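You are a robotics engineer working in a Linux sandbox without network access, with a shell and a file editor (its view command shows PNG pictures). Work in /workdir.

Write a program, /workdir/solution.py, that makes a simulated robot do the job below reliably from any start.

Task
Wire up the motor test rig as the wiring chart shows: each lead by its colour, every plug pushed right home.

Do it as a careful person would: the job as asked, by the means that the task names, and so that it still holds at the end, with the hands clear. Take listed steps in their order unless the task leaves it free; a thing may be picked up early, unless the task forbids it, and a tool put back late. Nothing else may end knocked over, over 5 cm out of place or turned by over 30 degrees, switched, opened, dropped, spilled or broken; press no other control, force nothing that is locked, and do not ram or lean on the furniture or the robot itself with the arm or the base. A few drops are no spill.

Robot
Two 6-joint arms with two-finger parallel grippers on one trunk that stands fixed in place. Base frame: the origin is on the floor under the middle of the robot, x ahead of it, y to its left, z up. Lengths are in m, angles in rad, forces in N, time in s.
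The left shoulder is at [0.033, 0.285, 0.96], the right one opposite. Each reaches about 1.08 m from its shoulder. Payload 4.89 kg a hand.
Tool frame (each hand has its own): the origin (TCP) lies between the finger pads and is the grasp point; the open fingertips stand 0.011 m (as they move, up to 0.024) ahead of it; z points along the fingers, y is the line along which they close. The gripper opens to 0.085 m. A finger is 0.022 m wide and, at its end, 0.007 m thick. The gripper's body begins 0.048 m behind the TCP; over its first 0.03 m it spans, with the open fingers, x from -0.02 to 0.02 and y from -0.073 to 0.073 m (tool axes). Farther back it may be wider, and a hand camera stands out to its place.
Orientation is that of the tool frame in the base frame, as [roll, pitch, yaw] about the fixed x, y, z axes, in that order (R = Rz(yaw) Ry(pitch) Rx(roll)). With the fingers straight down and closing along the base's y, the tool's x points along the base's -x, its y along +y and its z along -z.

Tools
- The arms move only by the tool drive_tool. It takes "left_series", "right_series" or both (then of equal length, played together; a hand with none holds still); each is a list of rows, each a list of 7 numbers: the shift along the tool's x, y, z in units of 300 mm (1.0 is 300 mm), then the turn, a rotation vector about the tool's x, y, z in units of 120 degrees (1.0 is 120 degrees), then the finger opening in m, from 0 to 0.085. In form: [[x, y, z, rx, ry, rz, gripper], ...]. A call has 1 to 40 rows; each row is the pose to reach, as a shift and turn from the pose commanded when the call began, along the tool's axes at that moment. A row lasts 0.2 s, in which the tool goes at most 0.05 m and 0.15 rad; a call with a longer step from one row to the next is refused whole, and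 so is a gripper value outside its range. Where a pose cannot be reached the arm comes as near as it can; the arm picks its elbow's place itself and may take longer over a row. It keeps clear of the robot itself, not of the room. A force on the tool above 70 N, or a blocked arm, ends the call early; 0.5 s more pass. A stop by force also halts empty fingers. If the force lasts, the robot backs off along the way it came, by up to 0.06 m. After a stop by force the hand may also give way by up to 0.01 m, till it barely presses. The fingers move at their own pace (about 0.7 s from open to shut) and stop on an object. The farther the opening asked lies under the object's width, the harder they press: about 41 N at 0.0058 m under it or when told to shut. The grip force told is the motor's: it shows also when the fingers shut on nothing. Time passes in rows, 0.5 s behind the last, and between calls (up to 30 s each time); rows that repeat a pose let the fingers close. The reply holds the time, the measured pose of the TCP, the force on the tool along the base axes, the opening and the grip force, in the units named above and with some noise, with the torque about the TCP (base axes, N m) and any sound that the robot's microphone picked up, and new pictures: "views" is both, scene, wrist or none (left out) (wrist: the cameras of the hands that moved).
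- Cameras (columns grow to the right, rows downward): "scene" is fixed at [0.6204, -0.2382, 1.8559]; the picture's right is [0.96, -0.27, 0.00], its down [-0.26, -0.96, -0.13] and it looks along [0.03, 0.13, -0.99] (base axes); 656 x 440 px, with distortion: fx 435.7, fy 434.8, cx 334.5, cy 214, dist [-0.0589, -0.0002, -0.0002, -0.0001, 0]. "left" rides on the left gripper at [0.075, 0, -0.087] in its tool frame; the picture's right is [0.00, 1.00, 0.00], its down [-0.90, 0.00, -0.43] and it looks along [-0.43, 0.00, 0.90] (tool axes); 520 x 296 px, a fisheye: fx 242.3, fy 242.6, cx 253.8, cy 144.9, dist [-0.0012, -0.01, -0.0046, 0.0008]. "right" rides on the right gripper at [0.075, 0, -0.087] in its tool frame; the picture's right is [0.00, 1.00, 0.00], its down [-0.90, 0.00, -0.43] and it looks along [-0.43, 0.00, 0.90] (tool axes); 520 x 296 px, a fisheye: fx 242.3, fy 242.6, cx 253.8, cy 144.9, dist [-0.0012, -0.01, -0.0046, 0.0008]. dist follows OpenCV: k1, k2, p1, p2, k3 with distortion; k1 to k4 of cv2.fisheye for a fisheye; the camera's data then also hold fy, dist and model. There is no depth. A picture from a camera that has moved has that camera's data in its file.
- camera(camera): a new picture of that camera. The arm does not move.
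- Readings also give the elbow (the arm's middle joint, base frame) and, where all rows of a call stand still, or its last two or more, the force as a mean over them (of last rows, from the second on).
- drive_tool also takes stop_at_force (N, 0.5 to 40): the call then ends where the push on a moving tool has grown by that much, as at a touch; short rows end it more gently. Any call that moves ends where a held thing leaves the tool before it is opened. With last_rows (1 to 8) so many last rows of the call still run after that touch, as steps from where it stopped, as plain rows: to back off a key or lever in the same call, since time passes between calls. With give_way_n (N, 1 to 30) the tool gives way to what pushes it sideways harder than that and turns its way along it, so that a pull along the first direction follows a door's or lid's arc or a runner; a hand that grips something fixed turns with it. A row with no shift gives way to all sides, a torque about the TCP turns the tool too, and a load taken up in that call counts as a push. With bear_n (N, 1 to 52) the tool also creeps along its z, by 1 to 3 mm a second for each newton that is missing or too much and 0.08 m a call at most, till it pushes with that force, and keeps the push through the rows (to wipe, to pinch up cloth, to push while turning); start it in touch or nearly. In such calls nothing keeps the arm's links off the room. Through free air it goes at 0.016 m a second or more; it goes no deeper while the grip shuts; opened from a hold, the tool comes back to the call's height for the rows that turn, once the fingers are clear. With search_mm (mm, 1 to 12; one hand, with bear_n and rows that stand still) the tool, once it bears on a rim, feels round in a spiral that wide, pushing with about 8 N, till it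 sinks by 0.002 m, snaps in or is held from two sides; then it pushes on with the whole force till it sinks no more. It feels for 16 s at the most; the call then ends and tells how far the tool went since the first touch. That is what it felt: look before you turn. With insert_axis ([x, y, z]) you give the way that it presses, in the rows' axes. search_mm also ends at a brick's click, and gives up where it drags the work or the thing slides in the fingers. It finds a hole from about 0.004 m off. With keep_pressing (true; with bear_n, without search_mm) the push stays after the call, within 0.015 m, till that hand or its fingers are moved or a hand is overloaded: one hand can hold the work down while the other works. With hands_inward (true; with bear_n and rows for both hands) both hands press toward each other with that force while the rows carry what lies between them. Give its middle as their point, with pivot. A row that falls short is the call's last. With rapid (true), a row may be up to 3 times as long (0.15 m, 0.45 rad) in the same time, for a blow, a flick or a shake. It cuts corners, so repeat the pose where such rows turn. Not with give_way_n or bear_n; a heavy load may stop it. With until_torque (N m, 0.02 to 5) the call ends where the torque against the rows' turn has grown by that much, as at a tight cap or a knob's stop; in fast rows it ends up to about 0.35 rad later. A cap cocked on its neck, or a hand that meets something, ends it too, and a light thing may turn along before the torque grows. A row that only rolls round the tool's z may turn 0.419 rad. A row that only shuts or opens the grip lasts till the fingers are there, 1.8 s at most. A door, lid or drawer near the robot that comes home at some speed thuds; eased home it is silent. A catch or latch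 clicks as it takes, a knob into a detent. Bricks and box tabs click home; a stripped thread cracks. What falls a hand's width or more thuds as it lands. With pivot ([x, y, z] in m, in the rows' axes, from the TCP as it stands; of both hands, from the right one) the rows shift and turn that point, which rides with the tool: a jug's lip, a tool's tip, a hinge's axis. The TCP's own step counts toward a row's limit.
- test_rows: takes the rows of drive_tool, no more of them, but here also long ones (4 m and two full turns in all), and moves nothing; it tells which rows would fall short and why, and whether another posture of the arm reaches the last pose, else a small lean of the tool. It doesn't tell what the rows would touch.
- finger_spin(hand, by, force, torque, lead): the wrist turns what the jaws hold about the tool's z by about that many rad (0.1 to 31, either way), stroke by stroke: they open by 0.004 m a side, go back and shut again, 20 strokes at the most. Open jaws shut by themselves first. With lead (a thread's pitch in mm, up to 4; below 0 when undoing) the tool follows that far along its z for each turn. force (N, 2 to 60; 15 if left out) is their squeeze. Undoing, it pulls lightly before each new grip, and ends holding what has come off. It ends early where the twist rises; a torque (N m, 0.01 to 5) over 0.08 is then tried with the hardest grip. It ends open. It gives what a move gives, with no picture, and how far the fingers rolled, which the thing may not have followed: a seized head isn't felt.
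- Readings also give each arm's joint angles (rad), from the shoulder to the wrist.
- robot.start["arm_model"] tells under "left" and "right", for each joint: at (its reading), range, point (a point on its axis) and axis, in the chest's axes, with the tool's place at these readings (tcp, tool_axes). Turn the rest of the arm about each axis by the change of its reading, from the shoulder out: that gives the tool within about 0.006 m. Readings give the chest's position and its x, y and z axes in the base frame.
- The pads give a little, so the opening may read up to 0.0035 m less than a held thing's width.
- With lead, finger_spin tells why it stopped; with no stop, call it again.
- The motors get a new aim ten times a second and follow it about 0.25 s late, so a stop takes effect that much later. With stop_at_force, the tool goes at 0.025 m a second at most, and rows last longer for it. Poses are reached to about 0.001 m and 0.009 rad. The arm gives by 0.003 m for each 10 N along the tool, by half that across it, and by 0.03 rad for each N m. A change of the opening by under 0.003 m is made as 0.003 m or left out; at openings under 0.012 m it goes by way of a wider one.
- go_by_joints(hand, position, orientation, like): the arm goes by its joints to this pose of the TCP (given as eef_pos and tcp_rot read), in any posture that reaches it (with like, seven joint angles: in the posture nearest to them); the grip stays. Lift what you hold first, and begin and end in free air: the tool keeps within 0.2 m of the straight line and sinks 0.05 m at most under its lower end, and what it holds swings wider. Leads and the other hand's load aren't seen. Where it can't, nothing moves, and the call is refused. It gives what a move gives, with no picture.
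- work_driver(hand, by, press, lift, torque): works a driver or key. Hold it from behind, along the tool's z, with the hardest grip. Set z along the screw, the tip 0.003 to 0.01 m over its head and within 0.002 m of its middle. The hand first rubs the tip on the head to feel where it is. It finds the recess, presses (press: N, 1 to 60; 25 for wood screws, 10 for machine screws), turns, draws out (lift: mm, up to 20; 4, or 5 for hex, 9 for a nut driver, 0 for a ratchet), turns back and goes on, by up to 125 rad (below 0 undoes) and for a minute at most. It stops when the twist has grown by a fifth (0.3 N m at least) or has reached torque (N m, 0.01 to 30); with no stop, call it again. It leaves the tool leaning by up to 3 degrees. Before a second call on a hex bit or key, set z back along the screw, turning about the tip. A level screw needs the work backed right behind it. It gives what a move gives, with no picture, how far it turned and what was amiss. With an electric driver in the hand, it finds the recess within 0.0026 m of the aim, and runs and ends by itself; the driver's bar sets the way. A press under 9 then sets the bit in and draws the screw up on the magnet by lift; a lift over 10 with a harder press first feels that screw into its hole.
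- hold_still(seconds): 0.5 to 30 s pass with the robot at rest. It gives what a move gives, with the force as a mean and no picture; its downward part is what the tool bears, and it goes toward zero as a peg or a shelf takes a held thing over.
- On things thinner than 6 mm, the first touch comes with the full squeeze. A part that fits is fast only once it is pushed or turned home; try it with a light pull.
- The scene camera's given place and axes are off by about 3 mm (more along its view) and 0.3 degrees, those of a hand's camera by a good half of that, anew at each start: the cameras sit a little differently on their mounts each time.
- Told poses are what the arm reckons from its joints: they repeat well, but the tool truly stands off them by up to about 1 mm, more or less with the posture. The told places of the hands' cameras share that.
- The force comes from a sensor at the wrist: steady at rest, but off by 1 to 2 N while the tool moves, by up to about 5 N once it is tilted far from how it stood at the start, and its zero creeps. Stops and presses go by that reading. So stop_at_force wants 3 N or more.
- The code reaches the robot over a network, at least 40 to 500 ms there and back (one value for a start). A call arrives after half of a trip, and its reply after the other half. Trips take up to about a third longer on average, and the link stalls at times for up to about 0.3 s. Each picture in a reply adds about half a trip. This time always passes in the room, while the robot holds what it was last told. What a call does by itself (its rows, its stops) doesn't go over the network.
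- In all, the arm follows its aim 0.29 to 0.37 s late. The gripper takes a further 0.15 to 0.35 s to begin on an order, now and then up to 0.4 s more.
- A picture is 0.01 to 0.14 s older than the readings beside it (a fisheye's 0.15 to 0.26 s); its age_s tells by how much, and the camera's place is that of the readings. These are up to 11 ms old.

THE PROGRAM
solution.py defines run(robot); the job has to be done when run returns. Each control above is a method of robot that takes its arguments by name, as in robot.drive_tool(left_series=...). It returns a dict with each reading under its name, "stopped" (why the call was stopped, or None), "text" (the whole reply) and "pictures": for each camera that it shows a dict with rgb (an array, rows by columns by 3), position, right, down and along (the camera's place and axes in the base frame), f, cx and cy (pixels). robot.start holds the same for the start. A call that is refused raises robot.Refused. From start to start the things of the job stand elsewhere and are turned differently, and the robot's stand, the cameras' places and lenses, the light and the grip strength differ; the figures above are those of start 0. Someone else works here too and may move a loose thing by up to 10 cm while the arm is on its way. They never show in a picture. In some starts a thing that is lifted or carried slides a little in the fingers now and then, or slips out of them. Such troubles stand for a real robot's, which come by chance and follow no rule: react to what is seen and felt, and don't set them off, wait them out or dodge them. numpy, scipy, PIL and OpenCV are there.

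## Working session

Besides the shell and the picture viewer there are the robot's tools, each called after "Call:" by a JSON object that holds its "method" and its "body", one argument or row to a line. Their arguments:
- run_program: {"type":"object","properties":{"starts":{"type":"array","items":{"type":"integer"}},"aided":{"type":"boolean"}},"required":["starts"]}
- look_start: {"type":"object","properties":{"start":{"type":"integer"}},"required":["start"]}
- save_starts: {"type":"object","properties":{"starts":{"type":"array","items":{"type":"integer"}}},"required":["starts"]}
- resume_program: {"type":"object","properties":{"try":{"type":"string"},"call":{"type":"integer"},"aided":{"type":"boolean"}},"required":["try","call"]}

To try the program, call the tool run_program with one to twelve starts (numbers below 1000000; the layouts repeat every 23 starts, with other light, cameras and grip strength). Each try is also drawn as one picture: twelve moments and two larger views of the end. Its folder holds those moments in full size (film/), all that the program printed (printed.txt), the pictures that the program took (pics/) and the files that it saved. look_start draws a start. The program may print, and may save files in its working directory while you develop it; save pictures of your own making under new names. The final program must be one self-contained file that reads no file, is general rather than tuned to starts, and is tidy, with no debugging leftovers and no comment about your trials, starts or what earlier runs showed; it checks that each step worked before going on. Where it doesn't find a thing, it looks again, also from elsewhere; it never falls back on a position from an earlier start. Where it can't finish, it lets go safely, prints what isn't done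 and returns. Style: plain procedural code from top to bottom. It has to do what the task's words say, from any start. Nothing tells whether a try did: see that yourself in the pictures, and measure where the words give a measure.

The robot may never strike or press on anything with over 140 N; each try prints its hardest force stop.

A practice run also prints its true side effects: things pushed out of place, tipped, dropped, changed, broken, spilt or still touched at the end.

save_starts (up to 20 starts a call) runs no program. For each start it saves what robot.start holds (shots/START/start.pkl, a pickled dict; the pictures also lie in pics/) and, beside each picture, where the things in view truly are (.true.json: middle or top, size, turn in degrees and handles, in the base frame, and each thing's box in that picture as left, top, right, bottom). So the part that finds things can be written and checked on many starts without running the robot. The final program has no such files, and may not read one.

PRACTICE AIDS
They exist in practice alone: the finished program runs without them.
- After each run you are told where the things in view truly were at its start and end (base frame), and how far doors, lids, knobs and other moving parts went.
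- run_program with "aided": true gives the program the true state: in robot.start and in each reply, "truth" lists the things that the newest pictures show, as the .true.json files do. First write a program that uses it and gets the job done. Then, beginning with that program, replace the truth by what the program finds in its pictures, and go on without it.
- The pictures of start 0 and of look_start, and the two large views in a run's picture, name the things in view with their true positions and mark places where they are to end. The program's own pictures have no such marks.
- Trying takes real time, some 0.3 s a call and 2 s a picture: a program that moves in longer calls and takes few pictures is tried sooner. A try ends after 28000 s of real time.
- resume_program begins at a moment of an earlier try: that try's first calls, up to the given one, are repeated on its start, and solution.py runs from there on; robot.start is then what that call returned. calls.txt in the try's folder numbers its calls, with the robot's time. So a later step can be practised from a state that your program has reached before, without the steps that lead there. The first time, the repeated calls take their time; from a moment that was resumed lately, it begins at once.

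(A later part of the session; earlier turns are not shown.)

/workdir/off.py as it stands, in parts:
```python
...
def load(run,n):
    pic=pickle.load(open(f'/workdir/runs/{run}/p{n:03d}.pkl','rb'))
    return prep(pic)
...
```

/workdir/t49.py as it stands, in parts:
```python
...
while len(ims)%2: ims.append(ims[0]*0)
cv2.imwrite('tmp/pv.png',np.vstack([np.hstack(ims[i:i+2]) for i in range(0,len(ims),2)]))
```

Call:
{"method": "run_program", "body": {
  "starts": [2001,2003,2005,2007,2009,2011,2013,2015,2017,2019,2021,2023],
  "aided": true
}}

```text
start 2001: the program ran to its end; ended at 655 s after 330 calls; force stops 0; side effects: none; picture: runs/025_start2001/film.png
truly, at the start (base frame, m): red lead middle [0.614, 0.117, 0.742]; red plug middle [0.713, 0.205, 0.747], turned -64.0 degrees; red plug middle [0.744, 0.14, 0.747], turned -64.0 degrees; yellow lead middle [0.677, -0.08, 0.743]; yellow plug middle [0.77, 0.013, 0.747], turned -61.0 degrees; yellow plug middle [0.806, -0.049, 0.747], turned -60.0 degrees; black lead middle [0.678, -0.165, 0.744]; black plug middle [0.81, -0.172, 0.747], turned -109.0 degrees; black plug middle [0.786, -0.24, 0.747], turned -109.0 degrees; green lead middle [0.559, -0.318, 0.737]; green plug middle [0.678, -0.262, 0.747], turned -80.0 degrees; green plug middle [0.69, -0.333, 0.747], turned -80.0 degrees; blue lead middle [0.613, -0.43, 0.742]; blue plug middle [0.745, -0.433, 0.747], turned -107.0 degrees; blue plug middle [0.723, -0.502, 0.747], turned -107.0 degrees
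truly, at the end (base frame, m): red lead middle [0.731, 0.047, 0.762]; red plug middle [0.854, 0.092, 0.792], turned -90.0 degrees; red plug middle [0.854, 0.001, 0.792], turned -90.0 degrees; yellow lead middle [0.766, -0.027, 0.766]; yellow plug middle [0.854, 0.148, 0.792], turned -90.0 degrees; yellow plug middle [0.854, -0.202, 0.792], turned -90.0 degrees; black lead middle [0.754, -0.227, 0.773]; black plug middle [0.854, -0.055, 0.792], turned -90.0 degrees; black plug middle [0.854, -0.397, 0.792], turned -90.0 degrees; green lead middle [0.76, -0.274, 0.765]; green plug middle [0.854, -0.111, 0.792], turned -90.0 degrees; green plug middle [0.854, -0.451, 0.792], turned -90.0 degrees; blue lead middle [0.779, -0.253, 0.784]; blue plug middle [0.854, -0.258, 0.792], turned -90.0 degrees; blue plug middle [0.854, -0.343, 0.792], turned -90.0 degrees
truly, parts that move: radio tuning knob turns from 0 (shut) to 270 (open) degrees: 0 at the start, 0 to 0 on the way, 0 at the end
All ten plugs are home.

start 2003: the program ran to its end; ended at 648 s after 341 calls; force stops 0; side effects: none; picture: runs/025_start2003/film.png
truly, at the start (base frame, m): red lead middle [0.588, 0.255, 0.741]; red plug middle [0.69, 0.338, 0.747], turned -67.0 degrees; red plug middle [0.719, 0.272, 0.747], turned -67.0 degrees; yellow lead middle [0.64, 0.027, 0.743]; yellow plug middle [0.749, 0.102, 0.747], turned -71.0 degrees; yellow plug middle [0.772, 0.034, 0.747], turned -73.0 degrees; black lead middle [0.636, -0.075, 0.744]; black plug middle [0.763, -0.036, 0.747], turned -87.0 degrees; black plug middle [0.764, -0.108, 0.747], turned -89.0 degrees; green lead middle [0.657, -0.248, 0.743]; green plug middle [0.753, -0.157, 0.747], turned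 -62.0 degrees; green plug middle [0.786, -0.221, 0.747], turned -62.0 degrees; blue lead middle [0.634, -0.467, 0.743]; blue plug middle [0.744, -0.395, 0.747], turned -73.0 degrees; blue plug middle [0.766, -0.464, 0.747], turned -73.0 degrees
truly, at the end (base frame, m): red lead middle [0.731, 0.145, 0.763]; red plug middle [0.854, 0.192, 0.792], turned -90.0 degrees; red plug middle [0.854, 0.101, 0.792], turned -90.0 degrees; yellow lead middle [0.767, 0.073, 0.763]; yellow plug middle [0.854, 0.248, 0.792], turned -90.0 degrees; yellow plug middle [0.854, -0.102, 0.792], turned -90.0 degrees; black lead middle [0.763, -0.126, 0.762]; black plug middle [0.854, 0.045, 0.792], turned -90.0 degrees; black plug middle [0.854, -0.297, 0.792], turned -90.0 degrees; green lead middle [0.764, -0.18, 0.759]; green plug middle [0.854, -0.011, 0.792], turned -90.0 degrees; green plug middle [0.854, -0.351, 0.792], turned -90.0 degrees; blue lead middle [0.731, -0.212, 0.763]; blue plug middle [0.854, -0.158, 0.792], turned -90.0 degrees; blue plug middle [0.854, -0.243, 0.792], turned -90.0 degrees; wiring chart middle [1.131, -0.098, 0.873], turned -89.0 degrees
truly, parts that move: radio tuning knob turns from 0 (shut) to 270 (open) degrees: 0 at the start, 0 to 0 on the way, 0 at the end
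All ten plugs are home.

start 2005: the program ran to its end; ended at 930 s after 458 calls; force stops 0; side effects: none; picture: runs/025_start2005/film.png
truly, at the start (base frame, m): red lead middle [0.606, 0.386, 0.742]; red plug middle [0.732, 0.346, 0.747], turned -123.0 degrees; red plug middle [0.692, 0.286, 0.747], turned -123.0 degrees; yellow lead middle [0.679, 0.154, 0.743]; yellow plug middle [0.811, 0.159, 0.747], turned -104.0 degrees; yellow plug middle [0.794, 0.089, 0.747], turned -104.0 degrees; black lead middle [0.663, -0.074, 0.743]; black plug middle [0.764, 0.004, 0.747], turned -71.0 degrees; black plug middle [0.8, -0.064, 0.747], turned -70.0 degrees; green lead middle [0.633, -0.09, 0.743]; green plug middle [0.754, -0.143, 0.747], turned -125.0 degrees; green plug middle [0.711, -0.199, 0.747], turned -127.0 degrees; blue lead middle [0.643, -0.31, 0.743]; blue plug middle [0.774, -0.293, 0.747], turned -99.0 degrees; blue plug middle [0.763, -0.364, 0.747], turned -99.0 degrees
truly, at the end (base frame, m): red lead middle [0.732, 0.144, 0.76]; red plug middle [0.854, 0.192, 0.792], turned -90.0 degrees; red plug middle [0.854, 0.101, 0.792], turned -90.0 degrees; yellow lead middle [0.774, 0.053, 0.778]; yellow plug middle [0.854, 0.248, 0.792], turned -89.0 degrees; yellow plug middle [0.854, -0.102, 0.792], turned -90.0 degrees; black lead middle [0.768, -0.115, 0.772]; black plug middle [0.854, 0.045, 0.792], turned -90.0 degrees; black plug middle [0.854, -0.297, 0.792], turned -91.0 degrees; green lead middle [0.785, -0.168, 0.77]; green plug middle [0.762, -0.083, 0.747], turned 104.0 degrees; green plug middle [0.854, -0.351, 0.792], turned -91.0 degrees; blue lead middle [0.745, -0.16, 0.765]; blue plug middle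 [0.854, -0.158, 0.792], turned -90.0 degrees; blue plug middle [0.854, -0.243, 0.792], turned -90.0 degrees; wiring chart middle [1.137, 0.004, 0.873], turned -92.0 degrees
truly, parts that move: radio tuning knob turns from 0 (shut) to 270 (open) degrees: 0 at the start, 0 to 0 on the way, 0 at the end
Not done: socket 5 from the left lacks its green plug.

start 2007: the program ran to its end; ended at 666 s after 304 calls; force stops 0; side effects: none; picture: runs/025_start2007/film.png
truly, at the start (base frame, m): red lead middle [0.61, 0.235, 0.742]; red plug middle [0.717, 0.312, 0.747], turned -70.0 degrees; red plug middle [0.741, 0.244, 0.747], turned -70.0 degrees; yellow lead middle [0.634, 0.012, 0.743]; yellow plug middle [0.722, 0.11, 0.747], turned -58.0 degrees; yellow plug middle [0.76, 0.049, 0.747], turned -58.0 degrees; black lead middle [0.63, -0.048, 0.744]; black plug middle [0.755, -0.004, 0.747], turned -87.0 degrees; black plug middle [0.759, -0.076, 0.747], turned -87.0 degrees; green lead middle [0.588, -0.234, 0.741]; green plug middle [0.694, -0.155, 0.747], turned -69.0 degrees; green plug middle [0.719, -0.222, 0.747], turned -69.0 degrees; blue lead middle [0.67, -0.383, 0.743]; blue plug middle [0.8, -0.409, 0.747], turned -117.0 degrees; blue plug middle [0.766, -0.473, 0.747], turned -117.0 degrees
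truly, at the end (base frame, m): red lead middle [0.73, 0.149, 0.763]; red plug middle [0.854, 0.192, 0.792], turned -90.0 degrees; red plug middle [0.854, 0.101, 0.792], turned -90.0 degrees; yellow lead middle [0.768, 0.073, 0.761]; yellow plug middle [0.854, 0.248, 0.792], turned -90.0 degrees; yellow plug middle [0.854, -0.102, 0.792], turned -90.0 degrees; black lead middle [0.758, -0.129, 0.773]; black plug middle [0.854, 0.045, 0.792], turned -90.0 degrees; black plug middle [0.854, -0.297, 0.792], turned -90.0 degrees; green lead middle [0.755, -0.179, 0.777]; green plug middle [0.854, -0.011, 0.792], turned -90.0 degrees; green plug middle [0.854, -0.351, 0.792], turned -90.0 degrees; blue lead middle [0.754, -0.172, 0.781]; blue plug middle [0.854, -0.158, 0.792], turned -90.0 degrees; blue plug middle [0.854, -0.243, 0.792], turned -90.0 degrees; radio tuning knob middle [0.531, 0.701, 0.906], turned to 0.0 degrees (shut 0.0, open 270.0)
truly, parts that move: radio tuning knob turns from 0 (shut) to 270 (open) degrees: 0 at the start, 0 to 0 on the way, 0 at the end
All ten plugs are home.

start 2009: the program ran to its end; ended at 682 s after 339 calls; force stops 0; side effects: none; picture: runs/025_start2009/film.png
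truly, at the start (base frame, m): red lead middle [0.622, 0.306, 0.743]; red plug middle [0.749, 0.272, 0.747], turned -121.0 degrees; red plug middle [0.713, 0.21, 0.747], turned -121.0 degrees; yellow lead middle [0.658, -0.009, 0.744]; yellow plug middle [0.766, 0.067, 0.747], turned -71.0 degrees; yellow plug middle [0.79, -0.001, 0.747], turned -71.0 degrees; black lead middle [0.665, -0.123, 0.743]; black plug middle [0.782, -0.063, 0.747], turned -79.0 degrees; black plug middle [0.796, -0.134, 0.747], turned -79.0 degrees; green lead middle [0.614, -0.283, 0.742]; green plug middle [0.732, -0.224, 0.747], turned -80.0 degrees; green plug middle [0.745, -0.295, 0.747], turned -80.0 degrees; blue lead middle [0.672, -0.363, 0.744]; blue plug middle [0.803, -0.372, 0.747], turned -109.0 degrees; blue plug middle [0.779, -0.44, 0.747], turned -109.0 degrees
truly, at the end (base frame, m): red lead middle [0.757, 0.056, 0.767]; red plug middle [0.854, 0.142, 0.792], turned -90.0 degrees; red plug middle [0.854, 0.051, 0.792], turned -90.0 degrees; yellow lead middle [0.761, 0.029, 0.767]; yellow plug middle [0.854, 0.198, 0.792], turned -89.0 degrees; yellow plug middle [0.854, -0.152, 0.792], turned -91.0 degrees; black lead middle [0.765, -0.175, 0.759]; black plug middle [0.854, -0.005, 0.792], turned -90.0 degrees; black plug middle [0.854, -0.347, 0.792], turned -90.0 degrees; green lead middle [0.767, -0.232, 0.757]; green plug middle [0.854, -0.061, 0.792], turned -90.0 degrees; green plug middle [0.854, -0.401, 0.792], turned -90.0 degrees; blue lead middle [0.803, -0.164, 0.787]; blue plug middle [0.854, -0.208, 0.792], turned -91.0 degrees; blue plug middle [0.854, -0.293, 0.792], turned -91.0 degrees; radio volume knob middle [0.531, 0.698, 0.906], turned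 to 0.0 degrees (shut 0.0, open 270.0)
truly, parts that move: radio tuning knob turns from 0 (shut) to 270 (open) degrees: 0 at the start, 0 to 0 on the way, 0 at the end; radio volume knob turns from 0 (shut) to 270 (open) degrees: 0 at the start, 0 to 0 on the way, 0 at the end
All ten plugs are home.

start 2011: the program ran to its end; ended at 860 s after 375 calls; force stops 0; side effects: none; picture: runs/025_start2011/film.png
truly, at the start (base frame, m): red lead middle [0.642, 0.312, 0.743]; red plug middle [0.759, 0.373, 0.747], turned -78.0 degrees; red plug middle [0.773, 0.301, 0.747], turned -77.0 degrees; yellow lead middle [0.674, 0.199, 0.743]; yellow plug middle [0.802, 0.223, 0.747], turned -93.0 degrees; yellow plug middle [0.799, 0.151, 0.747], turned -92.0 degrees; black lead middle [0.636, -0.056, 0.743]; black plug middle [0.731, 0.036, 0.747], turned -62.0 degrees; black plug middle [0.765, -0.028, 0.747], turned -62.0 degrees; green lead middle [0.607, -0.241, 0.742]; green plug middle [0.706, -0.155, 0.747], turned -65.0 degrees; green plug middle [0.737, -0.22, 0.747], turned -66.0 degrees; blue lead middle [0.658, -0.297, 0.744]; blue plug middle [0.789, -0.32, 0.747], turned -115.0 degrees; blue plug middle [0.757, -0.385, 0.747], turned -115.0 degrees
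truly, at the end (base frame, m): red lead middle [0.731, 0.158, 0.762]; red plug middle [0.854, 0.192, 0.792], turned -90.0 degrees; red plug middle [0.854, 0.101, 0.792], turned -90.0 degrees; yellow lead middle [0.762, 0.073, 0.772]; yellow plug middle [0.854, 0.248, 0.792], turned -90.0 degrees; yellow plug middle [0.854, -0.102, 0.792], turned -90.0 degrees; black lead middle [0.788, -0.195, 0.779]; black plug middle [0.836, 0.009, 0.747], turned -32.0 degrees; black plug middle [0.854, -0.297, 0.792], turned -90.0 degrees; green lead middle [0.764, -0.17, 0.762]; green plug middle [0.854, -0.011, 0.792], turned -90.0 degrees; green plug middle [0.854, -0.351, 0.792], turned -90.0 degrees; blue lead middle [0.762, -0.244, 0.774]; blue plug middle [0.854, -0.158, 0.792], turned -89.0 degrees; blue plug middle [0.854, -0.243, 0.792], turned -90.0 degrees
Not done: socket 4 from the left lacks its black plug.

start 2013: the program ran to its end; ended at 626 s after 310 calls; force stops 1, the hardest at 220 N; side effects: none; picture: runs/025_start2013/film.png
truly, at the start (base frame, m): red lead middle [0.611, 0.324, 0.742]; red plug middle [0.742, 0.337, 0.747], turned -100.0 degrees; red plug middle [0.729, 0.266, 0.747], turned -100.0 degrees; yellow lead middle [0.66, 0.007, 0.743]; yellow plug middle [0.736, 0.114, 0.747], turned -51.0 degrees; yellow plug middle [0.781, 0.058, 0.747], turned -50.0 degrees; black lead middle [0.649, -0.125, 0.744]; black plug middle [0.753, -0.043, 0.747], turned -67.0 degrees; black plug middle [0.78, -0.111, 0.747], turned -68.0 degrees; green lead middle [0.671, -0.284, 0.743]; green plug middle [0.791, -0.23, 0.747], turned -81.0 degrees; green plug middle [0.802, -0.301, 0.747], turned -81.0 degrees; blue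 lead middle [0.731, -0.422, 0.743]; blue plug middle [0.862, -0.432, 0.747], turned -110.0 degrees; blue plug middle [0.837, -0.5, 0.747], turned -110.0 degrees
truly, at the end (base frame, m): red lead middle [0.73, 0.146, 0.763]; red plug middle [0.854, 0.192, 0.792], turned -90.0 degrees; red plug middle [0.854, 0.101, 0.792], turned -90.0 degrees; yellow lead middle [0.766, 0.074, 0.764]; yellow plug middle [0.854, 0.248, 0.792], turned -90.0 degrees; yellow plug middle [0.854, -0.102, 0.792], turned -90.0 degrees; black lead middle [0.762, -0.124, 0.766]; black plug middle [0.854, 0.045, 0.792], turned -90.0 degrees; black plug middle [0.854, -0.297, 0.792], turned -91.0 degrees; green lead middle [0.757, -0.179, 0.765]; green plug middle [0.854, -0.011, 0.792], turned -90.0 degrees; green plug middle [0.854, -0.351, 0.792], turned -90.0 degrees; blue lead middle [0.759, -0.158, 0.762]; blue plug middle [0.854, -0.158, 0.792], turned -90.0 degrees; blue plug middle [0.854, -0.243, 0.792], turned -90.0 degrees
All ten plugs are home.

start 2015: the program ran to its end; ended at 753 s after 335 calls; force stops 1, the hardest at 219 N; side effects: none; picture: runs/025_start2015/film.png
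truly, at the start (base frame, m): red lead middle [0.68, 0.301, 0.743]; red plug middle [0.811, 0.284, 0.747], turned -114.0 degrees; red plug middle [0.782, 0.217, 0.747], turned -114.0 degrees; yellow lead middle [0.659, 0.112, 0.743]; yellow plug middle [0.775, 0.171, 0.747], turned -78.0 degrees; yellow plug middle [0.791, 0.101, 0.747], turned -84.0 degrees; black lead middle [0.634, -0.02, 0.745]; black plug middle [0.761, 0.016, 0.747], turned -88.0 degrees; black plug middle [0.761, -0.059, 0.747], turned -91.0 degrees; green lead middle [0.612, -0.167, 0.742]; green plug middle [0.74, -0.198, 0.747], turned -116.0 degrees; green plug middle [0.704, -0.26, 0.747], turned -121.0 degrees; blue lead middle [0.691, -0.561, 0.743]; blue plug middle [0.768, -0.454, 0.747], turned -52.0 degrees; blue plug middle [0.813, -0.511, 0.747], turned -52.0 degrees
truly, at the end (base frame, m): red lead middle [0.732, 0.091, 0.759]; red plug middle [0.854, 0.142, 0.792], turned -90.0 degrees; red plug middle [0.854, 0.051, 0.792], turned -90.0 degrees; yellow lead middle [0.765, 0.022, 0.77]; yellow plug middle [0.854, 0.198, 0.792], turned -90.0 degrees; yellow plug middle [0.854, -0.152, 0.792], turned -90.0 degrees; black lead middle [0.758, -0.177, 0.768]; black plug middle [0.854, -0.005, 0.792], turned -90.0 degrees; black plug middle [0.854, -0.347, 0.792], turned -90.0 degrees; green lead middle [0.764, -0.23, 0.76]; green plug middle [0.854, -0.061, 0.792], turned -90.0 degrees; green plug middle [0.854, -0.401, 0.792], turned -90.0 degrees; blue lead middle [0.757, -0.245, 0.778]; blue plug middle [0.854, -0.208, 0.792], turned 90.0 degrees; blue plug middle [0.854, -0.293, 0.792], turned -90.0 degrees
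truly, parts that move: radio tuning knob turns from 0 (shut) to 270 (open) degrees: 0 at the start, 0 to 0 on the way, 0 at the end
All ten plugs are home.

start 2017: the program ran to its end; ended at 615 s after 316 calls; force stops 0; side effects: none; picture: runs/025_start2017/film.png
truly, at the start (base frame, m): red lead middle [0.597, 0.189, 0.743]; red plug middle [0.689, 0.284, 0.747], turned -60.0 degrees; red plug middle [0.724, 0.221, 0.747], turned -59.0 degrees; yellow lead middle [0.648, 0.091, 0.744]; yellow plug middle [0.762, 0.159, 0.747], turned -76.0 degrees; yellow plug middle [0.78, 0.089, 0.747], turned -76.0 degrees; black lead middle [0.666, -0.083, 0.743]; black plug middle [0.797, -0.099, 0.747], turned -113.0 degrees; black plug middle [0.769, -0.166, 0.747], turned -113.0 degrees; green lead middle [0.675, -0.245, 0.743]; green plug middle [0.807, -0.237, 0.747], turned -102.0 degrees; green plug middle [0.791, -0.308, 0.747], turned -102.0 degrees; blue lead middle [0.615, -0.536, 0.742]; blue plug middle [0.712, -0.447, 0.747], turned -63.0 degrees; blue plug middle [0.744, -0.511, 0.747], turned -63.0 degrees; radio tuning knob middle [0.531, 0.651, 0.906], turned to 0.0 degrees (shut 0.0, open 270.0)
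truly, at the end (base frame, m): red lead middle [0.732, 0.092, 0.762]; red plug middle [0.854, 0.142, 0.792], turned -90.0 degrees; red plug middle [0.854, 0.051, 0.792], turned -90.0 degrees; yellow lead middle [0.761, 0.023, 0.771]; yellow plug middle [0.854, 0.198, 0.792], turned -90.0 degrees; yellow plug middle [0.854, -0.152, 0.792], turned -90.0 degrees; black lead middle [0.759, -0.177, 0.767]; black plug middle [0.854, -0.005, 0.792], turned -90.0 degrees; black plug middle [0.854, -0.347, 0.792], turned -90.0 degrees; green lead middle [0.76, -0.23, 0.769]; green plug middle [0.854, -0.061, 0.792], turned -90.0 degrees; green plug middle [0.854, -0.401, 0.792], turned -90.0 degrees; blue lead middle [0.742, -0.226, 0.761]; blue plug middle [0.854, -0.293, 0.792], turned -91.0 degrees; blue plug middle [0.854, -0.208, 0.792], turned -90.0 degrees; radio tuning knob middle [0.531, 0.651, 0.906], turned to 0.0 degrees (shut 0.0, open 270.0)
truly, parts that move: radio tuning knob turns from 0 (shut) to 270 (open) degrees: 0 at the start, 0 to 0 on the way, 0 at the end
All ten plugs are home.

start 2019: the program ran to its end; ended at 617 s after 315 calls; force stops 0; side effects: none; picture: runs/025_start2019/film.png
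truly, at the start (base frame, m): red lead middle [0.689, 0.3, 0.743]; red plug middle [0.82, 0.311, 0.747], turned -101.0 degrees; red plug middle [0.806, 0.241, 0.747], turned -101.0 degrees; yellow lead middle [0.675, 0.024, 0.743]; yellow plug middle [0.805, 0.047, 0.747], turned -96.0 degrees; yellow plug middle [0.798, -0.025, 0.747], turned -96.0 degrees; black lead middle [0.672, -0.142, 0.743]; black plug middle [0.801, -0.117, 0.747], turned -95.0 degrees; black plug middle [0.795, -0.189, 0.747], turned -95.0 degrees; green lead middle [0.656, -0.343, 0.743]; green plug middle [0.761, -0.263, 0.747], turned -69.0 degrees; green plug middle [0.787, -0.33, 0.747], turned -69.0 degrees; blue lead middle [0.713, -0.582, 0.742]; blue plug middle [0.805, -0.483, 0.747], turned -51.0 degrees; blue plug middle [0.85, -0.539, 0.747], turned -51.0 degrees
truly, at the end (base frame, m): red lead middle [0.757, 0.076, 0.776]; red plug middle [0.854, 0.142, 0.792], turned -90.0 degrees; red plug middle [0.854, 0.051, 0.792], turned -90.0 degrees; yellow lead middle [0.761, 0.023, 0.774]; yellow plug middle [0.854, 0.198, 0.792], turned -90.0 degrees; yellow plug middle [0.854, -0.152, 0.792], turned -90.0 degrees; black lead middle [0.778, -0.166, 0.781]; black plug middle [0.854, -0.005, 0.792], turned -90.0 degrees; black plug middle [0.854, -0.347, 0.792], turned -90.0 degrees; green lead middle [0.761, -0.231, 0.763]; green plug middle [0.854, -0.061, 0.792], turned -90.0 degrees; green plug middle [0.854, -0.401, 0.792], turned -90.0 degrees; blue lead middle [0.789, -0.166, 0.788]; blue plug middle [0.854, -0.208, 0.792], turned -91.0 degrees; blue plug middle [0.854, -0.293, 0.792], turned -90.0 degrees
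truly, parts that move: radio tuning knob turns from 0 (shut) to 270 (open) degrees: 0 at the start, 0 to 0 on the way, 0 at the end
All ten plugs are home.

start 2021: the program ran to its end; ended at 1086 s after 512 calls; force stops 0; side effects: none; picture: runs/025_start2021/film.png
truly, at the start (base frame, m): red lead middle [0.646, 0.238, 0.743]; red plug middle [0.769, 0.286, 0.747], turned -85.0 degrees; red plug middle [0.776, 0.214, 0.747], turned -85.0 degrees; yellow lead middle [0.618, 0.018, 0.743]; yellow plug middle [0.724, 0.103, 0.747], turned -69.0 degrees; yellow plug middle [0.744, 0.032, 0.747], turned -64.0 degrees; black lead middle [0.687, -0.106, 0.744]; black plug middle [0.818, -0.071, 0.747], turned -84.0 degrees; black plug middle [0.811, -0.143, 0.747], turned -93.0 degrees; green lead middle [0.643, -0.255, 0.743]; green plug middle [0.773, -0.22, 0.747], turned -93.0 degrees; green plug middle [0.769, -0.291, 0.747], turned -97.0 degrees; blue lead middle [0.638, -0.338, 0.744]; blue plug middle [0.765, -0.374, 0.747], turned -122.0 degrees; blue plug middle [0.728, -0.436, 0.747], turned -121.0 degrees
truly, at the end (base frame, m): red lead middle [0.739, 0.148, 0.785]; red plug middle [0.854, 0.192, 0.792], turned -90.0 degrees; red plug middle [0.854, 0.101, 0.792], turned -90.0 degrees; yellow lead middle [0.764, 0.063, 0.769]; yellow plug middle [0.854, 0.248, 0.792], turned -90.0 degrees; yellow plug middle [0.854, -0.102, 0.792], turned -90.0 degrees; black lead middle [0.764, -0.122, 0.766]; black plug middle [0.854, 0.045, 0.792], turned -90.0 degrees; black plug middle [0.854, -0.297, 0.792], turned -90.0 degrees; green lead middle [0.763, -0.184, 0.76]; green plug middle [0.854, -0.011, 0.792], turned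 -90.0 degrees; green plug middle [0.854, -0.351, 0.792], turned -90.0 degrees; blue lead middle [0.73, -0.202, 0.766]; blue plug middle [0.854, -0.158, 0.792], turned -90.0 degrees; blue plug middle [0.854, -0.243, 0.792], turned -90.0 degrees
All ten plugs are home.

start 2023: the program ran to its end; ended at 915 s after 459 calls; force stops 0; side effects: none; picture: runs/025_start2023/film.png
truly, at the start (base frame, m): red lead middle [0.66, 0.285, 0.743]; red plug middle [0.791, 0.278, 0.747], turned -109.0 degrees; red plug middle [0.768, 0.21, 0.747], turned -109.0 degrees; yellow lead middle [0.634, 0.129, 0.743]; yellow plug middle [0.766, 0.121, 0.747], turned -109.0 degrees; yellow plug middle [0.742, 0.053, 0.747], turned -109.0 degrees; black lead middle [0.64, -0.154, 0.743]; black plug middle [0.744, -0.06, 0.747], turned -63.0 degrees; black plug middle [0.777, -0.124, 0.747], turned -63.0 degrees; green lead middle [0.584, -0.187, 0.741]; green plug middle [0.714, -0.212, 0.747], turned -117.0 degrees; green plug middle [0.681, -0.276, 0.747], turned -117.0 degrees; blue lead middle [0.663, -0.479, 0.743]; blue plug middle [0.793, -0.455, 0.747], turned -95.0 degrees; blue plug middle [0.786, -0.526, 0.747], turned -95.0 degrees
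truly, at the end (base frame, m): red lead middle [0.731, 0.094, 0.761]; red plug middle [0.854, 0.142, 0.792], turned -90.0 degrees; red plug middle [0.854, 0.051, 0.792], turned -90.0 degrees; yellow lead middle [0.762, 0.029, 0.779]; yellow plug middle [0.854, 0.198, 0.792], turned -90.0 degrees; yellow plug middle [0.854, -0.152, 0.792], turned -90.0 degrees; black lead middle [0.794, -0.183, 0.782]; black plug middle [0.854, -0.005, 0.792], turned -90.0 degrees; black plug middle [0.853, -0.347, 0.792], turned -90.0 degrees; green lead middle [0.781, -0.219, 0.772]; green plug middle [0.854, -0.061, 0.792], turned -90.0 degrees; green plug middle [0.854, -0.401, 0.792], turned -90.0 degrees; blue lead middle [0.763, -0.269, 0.775]; blue plug middle [0.854, -0.293, 0.792], turned -90.0 degrees; blue plug middle [0.854, -0.208, 0.792], turned -90.0 degrees
All ten plugs are home.
```

```bash
cd /workdir; python3 brief.py '025_*'; for r in 2013 2015; do echo == $r; grep -n -B14 -A6 -E "above|70 N|blocked arm|force on the tool (was|rose|went|passed)" runs/025_start$r/log.txt | cut -c1-230 | head -40; done; grep -h -o "stopped in row.*" runs/025_*/log.txt | sed 's/[0-9]\+/N/g' | sort | uniq -c
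```

```text
025_start2001 L0 13 4ge 8k 1r 2r:blkT 2r 5y:reachT 5y 0yp 7b 6bp 9gp 3k:reachT 3kp(1 repush)
025_start2003 L2 19 9g 0y 4g 3kp 5yp 2r 7b:reachT 1r 8ke -- -- --T(0 repush) -- -- --T(0 repush) -- 6b:blkT 7b 6b(0 repush)
025_start2005 L4 45 7b 5y 8k 3kp 2r 1r 6b:blkT 6b 9gp 4g:reachT 4gp 0y 4g:reach 4g[TURN] 4g[TURN] 4g:reach 4g[TURN] 4g[TURN] 4g:reach 4g[TURN] 4g[TURN] 4g:reach 4g[TURN] 4g[TURN] 4g:reach 4g[TURN] 4g[TURN] 4g:reach 4g[TURN] 4g[TURN] 4g:reach 4g[TURN] 4g[TURN] 4g:reach 4g[TURN] 4g[TURN] 4g:reach 4g[TURN] 4g[TURN] 4g:reach 4g[TURN] 4g[TURN] 4g:reach 4g[TURN] 4g[TURN]
025_start2007 L6 14 5y 0y 1r 7b 9g 6b:reachT 6bp!p0 6b:reachT 2r:blkT 2r 3ke 4g 8k 6b(0 repush)
025_start2009 L8 13 7b 6b 0y 1r 3k!p3 4gp 2rp 5y:reachT 5y:reachT 5ye 9g:reachT 9g 8kp(1 repush)
025_start2011 L10 45 5y 8k 4g 6bp 2r 0y:cordsT 0yp 9g 3k:reach 3k:reach 3k:reach 1rS 7b 3k:reach 3k:reach 3k:reach 3k:reach 3k:reach 3k:reach 3k:reach 3k:reach 3k:reach 3k:reach 3k:reach 3k:reach 3k:reach 3k:reach 3k:reach 3k:reach 3k:reach 3k:reach 3k:reach 3k:reach 3k:reach 3k:reach 3k:reach 3k:reach 3k:reach 3k:reach 3k:reach 3k:reach 3k:reach 3k:reach 3k:reach 3k:reach
025_start2013 L12 14 9g 0y 3k 6b:reachT 1r 5yp 7b:reachT 6b:reachT 6be 7b 8ke 2r:miss 2rp 4ge(0 repush)
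025_start2015 L14 16 2r 1r 8k 5y 9ge 7b:reachT 4g 7b:miss 7bp 0y:reachT 0y:reachT 0y 6b:miss 6bp!p0 6b 3kp(0 repush)
025_start2017 L16 14 7b:reachT 8k 1r 9g 7b:blkT 7bp 6bp 0ye 4g:cordsT 4ge 3kp 2r:reachT 2re 5y(0 repush)
025_start2019 L18 14 3k 1r 0y 2re 6b:reachT 5yp 6b 7b:reachT 7b 8k:cordsT 8k 4g:blkT 4gp 9gp(0 repush)
025_start2021 L20 29 0y 9g 1r 2re 4g 5y 8k:reachT 8ke 7b 6b:cordsT 6b:reach 6b:reachT 3k:reachT 3k:reachT 3k:reachT 6b:reach 6b:reach 6b:reachT 3k:cordsT 3k:miss 3ke!p0 6b:reach 6b:reach 6b:reachT 3k:blkT 3ke!p3S 6b:miss 6b:reachT 6b(0 repush)
025_start2023 L22 22 2r 7b:reachT 7b:miss 7b:reach 6bT[TURN] 6bp 9ge 4ge 3k 5yp 8k:reachT 8ke 1r:miss 1r:miss 1re 0y:reachT 0y 7b:reachT 7bp 7b:reachT 7bp!p2S 7be(1 repush)
== 2013
300-      c230 t477.7 l [0.73  0.146 1.008] e[-0.3 -1.1 -2.2] r[4. 3. 1.] F[ 0.  1. -1.] w0.0851 r [ 0.732 -0.253  1.01 ] e[ 0.2 -0.2 -0.5] r[ 1.  0. -1.] F[ 1. -0.  1.] w0.0851 
301-ROUND 11 missing set() tries {9: 1, 0: 1, 3: 1, 6: 3, 1: 1, 5: 1, 7: 2, 8: 1}
302-socket 2 red [0.718 0.263 0.748 0.1   0.   ]
303-      c233 t481.1 l [0.709 0.262 0.867] e[-1.1  0.3 -1.8] r[-2.  7. -1.] F[1. 1. 0.] w0.0259 r [ 0.532 -0.354  1.07 ] e[ 0.1 -0.3 -1.1] r[-1. -2.  3.] F[-0. -1.  1.] w0.0851 
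304-      c234 t482.4 l [0.71  0.262 0.868] e[-0.  -0.4  0.1] r[ 2.  0. -2.] F[ 1. -1.  1.] w0.0259 
305-  p068 high l red [0.721 0.266 0.749 0.118 0.002] ov 0.83 err [0.2 0.4 1.9 1.7 0.1]
306-way [0.25, 0.0, 0.0, 1.0] 676
307-      c236 t484.4 l [0.713 0.264 0.802] e[-0.1 -0.6  0.1] r[ 6. -2. -3.] F[1. 0. 0.] w0.0000 
308-      c237 t486.9 l [0.714 0.264 0.782] e[ 0.8 -0.5  0.1] r[ 6. -2. -3.] F[1. 0. 0.] w0.0000 
309-      c238 t488.9 l [0.714 0.264 0.783] e[ 0.8 -0.5  0.2] r[ 6. -2. -3.] F[1. 0. 0.] w0.0259 
310-      c239 t491.0 l [0.714 0.264 0.769] e[ 0.8 -0.3  1. ] r[ 6. -4. -3.] F[ 2. -0.  3.] w0.0259 
311-short 0.0
312-  p069 down l red [0.721 0.265 0.749 0.119 0.001] ov 0.83 err [0.2 0.5 1.5 1.8 0.1]
313-off [-0.0001 -0.0009  0.0001] 0
314:      c241 t493.0 l [0.685 0.261 0.801] e[-28.4  -4.1  32.2] r[-134.   50. -107.] F[-0.  1.  1.] w0.0000 stopped in row 1 (left hand): the force on the tool passed its limit at 220 N (the reading
315-take missed [0.25, 0.1, 0.6]
316-      c242 t494.7 l [0.686 0.261 0.798] e[ 1.1  0.  -2.1] r[30. -6.  7.] F[ 1.  0. -0.] w0.0259 
317-      c243 t496.2 l [0.685 0.258 0.859] e[ 0.5 -2.3 -1.9] r[ 30. -10.  10.] F[ 0. -0. -0.] w0.0259 
318-      c244 t498.3 l [0.66  0.241 0.978] e[-0.5 -5.6 -2.8] r[ 28. -13.  11.] F[-1.  0. -0.] w0.0851 r [ 0.663 -0.353  0.98 ] e[ 1.  -0.2 -1. ] r[ 4. -4.  4.] F[ 1. -0.  0.] w0.0851 
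319-ROUND 12 missing set() tries {9: 1, 0: 1, 3: 1, 6: 3, 1: 1, 5: 1, 7: 2, 8: 1, 2: 1}
320-socket 2 red [ 0.73   0.154  0.748 -0.752  0.   ]
== 2015
310-ROUND 12 missing set() tries {2: 1, 1: 1, 8: 1, 5: 1, 9: 1, 7: 3, 4: 1, 0: 3}
311-socket 6 blue [ 0.702 -0.373  0.747 -0.748  0.   ]
312-      c238 t532.9 r [ 0.696 -0.369  0.867] e[-0.2 -0.9 -1.1] r[-7.  5. -0.] F[-0. -0.  0.] w0.0261 l [0.531 0.318 1.07 ] e[-1.  -0.9 -0.4] r[-2. -3.  4.] F[-0.  0.  1.] w0.0853 
313-      c239 t534.5 r [ 0.696 -0.368  0.867] e[-0.2  0.4 -1.1] r[-1. -0.  1.] F[-1.  1.  0.] w0.0261 
314-      c240 t536.0 r [ 0.696 -0.368  0.869] e[-0.2  0.4  0.7] r[-1. -0.  1.] F[-0.  0. -0.] w0.0261 
315-  p072 high r blue [ 0.703 -0.372  0.748 -0.761 -0.001] ov 0.83 err [-2.9  0.4  1.2  0.4 -0. ]
316-way [0.25, 0.0, 0.0, 1.0] 627
317-      c242 t538.6 r [ 0.697 -0.367  0.803] e[0.4 0.1 1.2] r[3. 3. 6.] F[-0. -0.  1.] w0.0000 
318-      c243 t541.4 r [ 0.697 -0.367  0.783] e[ 0.  -0.1  0.8] r[3. 3. 6.] F[-0.  1.  1.] w0.0000 
319-      c244 t543.3 r [ 0.697 -0.367  0.783] e[ 0.  -0.1  0.8] r[ 2.  3. -3.] F[-0.  0.  1.] w0.0261 
320-      c245 t545.7 r [ 0.698 -0.366  0.769] e[0.9 0.5 1.2] r[ 4.  2. -3.] F[0. 1. 2.] w0.0264 
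321-short 0.0
322-  p073 down r blue [ 0.699 -0.375  0.748 -0.867  0.   ] ov 0.84 err [-3.  -0.9  1.1  0.3  0. ]
323-off [-0.0009 -0.005   0.    ] 0
324:      c247 t552.3 r [ 0.696 -0.365  0.779] e[-0.8  2.  11.3] r[11. 22. -4.] F[ 0. -0.  6.] w0.0000 stopped in row 1 (right hand): the force on the tool passed its limit at 219 N (the readin
325-take missed [0.25, 0.45, 0.1, 0.6]
326-      c248 t554.2 r [ 0.696 -0.365  0.78 ] e[-0.2 -0.1  0.1] r[-1.  1. -0.] F[-0. -0. -0.] w0.0261 
327-      c249 t556.2 r [ 0.696 -0.365  0.86 ] e[ 0.  -0.3  0.1] r[-1. -1. -0.] F[-1.  0. -0.] w0.0261 
328-      c250 t559.0 l [0.661 0.198 0.983] e[-0.2 -0.8  2.5] r[ 2. -6.  4.] F[-1.  0.  1.] w0.0853 r [ 0.66  -0.402  0.98 ] e[ 0.  -0.6  0.1] r[2. 5. 1.] F[-1. -0. -0.] w0.0853 
329-ROUND 13 missing set() tries {2: 1, 1: 1, 8: 1, 5: 1, 9: 1, 7: 3, 4: 1, 0: 3, 6: 1}
330-socket 6 blue [ 0.717 -0.368  0.747 -1.287  0.   ]
      2 stopped in row N (left hand): it sank and bears again, or is held from two sides; the comm
     23 stopped in row N (left hand): the force on the tool changed by as much as was asked; the 
     12 stopped in row N (left hand): the force on the tool changed by as much as was asked; the c
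      1 stopped in row N (left hand): the force on the tool passed its limit at N N (the reading
      1 stopped in row N (right hand): it sank and bears again, or is held from two sides; the com
     53 stopped in row N (right hand): the force on the tool changed by as much as was asked; the
     48 stopped in row N (right hand): the force on the tool changed by as much as was asked; the 
      1 stopped in row N (right hand): the force on the tool passed its limit at N N (the readin
```

```bash
cd /workdir && python3 - <<'EOF'
import cv2,numpy as np
from off import *
ims=[]
for run,ns in (('025_start2013',(68,69,70)),('025_start2015',(72,73,75))):
    for n in ns:
        im=cv2.resize(load(run,n)['rgb'][...,::-1].copy(),None,fx=1.2,fy=1.2,interpolation=cv2.INTER_CUBIC); cv2.putText(im,f'{run[9:]} {n}',(5,18),0,0.6,(0,255,255),2); ims.append(im)
z=[cv2.resize(load(r,n)['rgb'][100:296,130:390,::-1].copy(),(936,705),interpolation=cv2.INTER_CUBIC) for r,n in (('025_start2013',69),('025_start2015',73))]
cv2.imwrite('tmp/pv.png',np.vstack([np.hstack(ims[:3]),np.hstack(ims[3:]),np.hstack(z)]))
EOF
grep -B4 "take missed" runs/025_*/log.txt | grep -v "^--" | cut -c14-220
```

```text
t2013/log.txt-short 0.0
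t2013/log.txt-  p069 down l red [0.721 0.265 0.749 0.119 0.001] ov 0.83 err [0.2 0.5 1.5 1.8 0.1]
t2013/log.txt-off [-0.0001 -0.0009  0.0001] 0
t2013/log.txt-      c241 t493.0 l [0.685 0.261 0.801] e[-28.4  -4.1  32.2] r[-134.   50. -107.] F[-0.  1.  1.] w0.0000 stopped in row 1 (left hand): the force on the tool passed its limit at 220 N (the readi
t2013/log.txt:take missed [0.25, 0.1, 0.6]
t2015/log.txt-      c150 t334.6 r [ 0.69  -0.415  0.768] e[ 0.3  0.1 -0.6] r[1. 1. 6.] F[-0. -1. -0.] w0.0261 
t2015/log.txt-  p051 down r blue [ 0.695 -0.408  0.748  0.566 -0.001] ov 0.89 err [-1.4  0.   1.   0.4 -0. ]
t2015/log.txt-off [-0.0001  0.003  -0.0001] 0
t2015/log.txt-      c152 t341.5 r [ 0.69  -0.415  0.768] e[ 0.3  0.1 -0.5] r[ 1.  2. -3.] F[-0. -0. -0.] w0.0177 
t2015/log.txt:take missed [0.25, 0.45, 0.1, 0.6]
t2015/log.txt-short 0.0
t2015/log.txt-  p073 down r blue [ 0.699 -0.375  0.748 -0.867  0.   ] ov 0.84 err [-3.  -0.9  1.1  0.3  0. ]
t2015/log.txt-off [-0.0009 -0.005   0.    ] 0
t2015/log.txt-      c247 t552.3 r [ 0.696 -0.365  0.779] e[-0.8  2.  11.3] r[11. 22. -4.] F[ 0. -0.  6.] w0.0000 stopped in row 1 (right hand): the force on the tool passed its limit at 219 N (the readin
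t2015/log.txt:take missed [0.25, 0.45, 0.1, 0.6]
t2021/log.txt-      c331 t700.5 l [ 0.747 -0.075  0.865] e[-0.2 -0.2 -1.3] r[-0. -1. -4.] F[ 1. -0.  1.] w0.0260 r [ 0.533 -0.354  1.07 ] e[ 0.8 -0.4 -0.1] r[-2. -2.  1.] F[-1.  0.  0.] w0.0851 
t2021/log.txt-      c332 t702.0 l [ 0.748 -0.074  0.868] e[0.8 0.4 0.9] r[-0. -1. -4.] F[1. 0. 1.] w0.0260 
t2021/log.txt-      c333 t703.5 l [ 0.746 -0.075  0.867] e[-0.3  0.  -0. ] r[ 1. -1.  4.] F[ 1. -0.  1.] w0.0260 
t2021/log.txt-  p091 high l black [ 0.755 -0.06   0.748  0.051 -0.001] ov 0.79 err [  8.    1.7 -13.3   1.9  -4. ]
t2021/log.txt:take missed [0.25, 0.45, 0.1, 0.6]
t2021/log.txt-short 0.0
t2021/log.txt-      c448 t961.4 r [ 0.77  -0.25   0.769] e[-0.5 -0.5  1.2] r[-2.  2. -2.] F[-0. -1.  4.] w0.0260 
t2021/log.txt-  p117 down r blue [ 0.798 -0.273  0.748 -0.752  0.002] ov 0.93 err [-0.7 -0.6  0.9  0.9 -0.9]
t2021/log.txt-off [ 0.0229  0.0047 -0.    ] 0
t2021/log.txt:take missed [0.45, 0.6]
t2023/log.txt-short 0.0
t2023/log.txt-  p021 down r blue [ 0.778 -0.424  0.748 -0.578 -0.002] ov 0.79 err [-1.3 -0.6  0.7  0.9 -0.1]
t2023/log.txt-off [ 0.0001  0.0001 -0.0001] 0
t2023/log.txt-      c58 t108.4 r [ 0.771 -0.42   0.768] e[ 0.  -0.3 -0. ] r[-3.  2. -2.] F[-0. -0.  0.] w0.0175 
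t2023/log.txt:take missed [0.25, 0.45, 0.1, 0.6]
t2023/log.txt-short 0.0
t2023/log.txt-      c226 t460.5 l [0.728 0.103 0.765] e[-0.7  0.1 -0.5] r[-1.  2. -2.] F[-0. -0. -0.] w0.0261 
t2023/log.txt-  p069 down l red [ 0.731  0.094  0.747  1.279 -0.001] ov 0.90 err [ 0.1 -0.3  0.3 -0.7 -3.1]
t2023/log.txt-off [-0.0129 -0.0033 -0.    ] 0
t2023/log.txt:take missed [0.25, 0.45, 0.1, 0.6]
t2023/log.txt-short 0.0
t2023/log.txt-      c237 t479.4 l [0.728 0.087 0.767] e[-0.3 -0.   0.2] r[-5.  3.  2.] F[-0.  0. -0.] w0.0257 
t2023/log.txt-  p073 down l red [ 0.732  0.085  0.747  1.228 -0.002] ov 0.92 err [ 0.   0.1  0.1 -0.6 -2.1]
t2023/log.txt-off [-0.009  -0.0037 -0.    ] 0
t2023/log.txt:take missed [0.25, 0.45, 0.1, 0.6]
```

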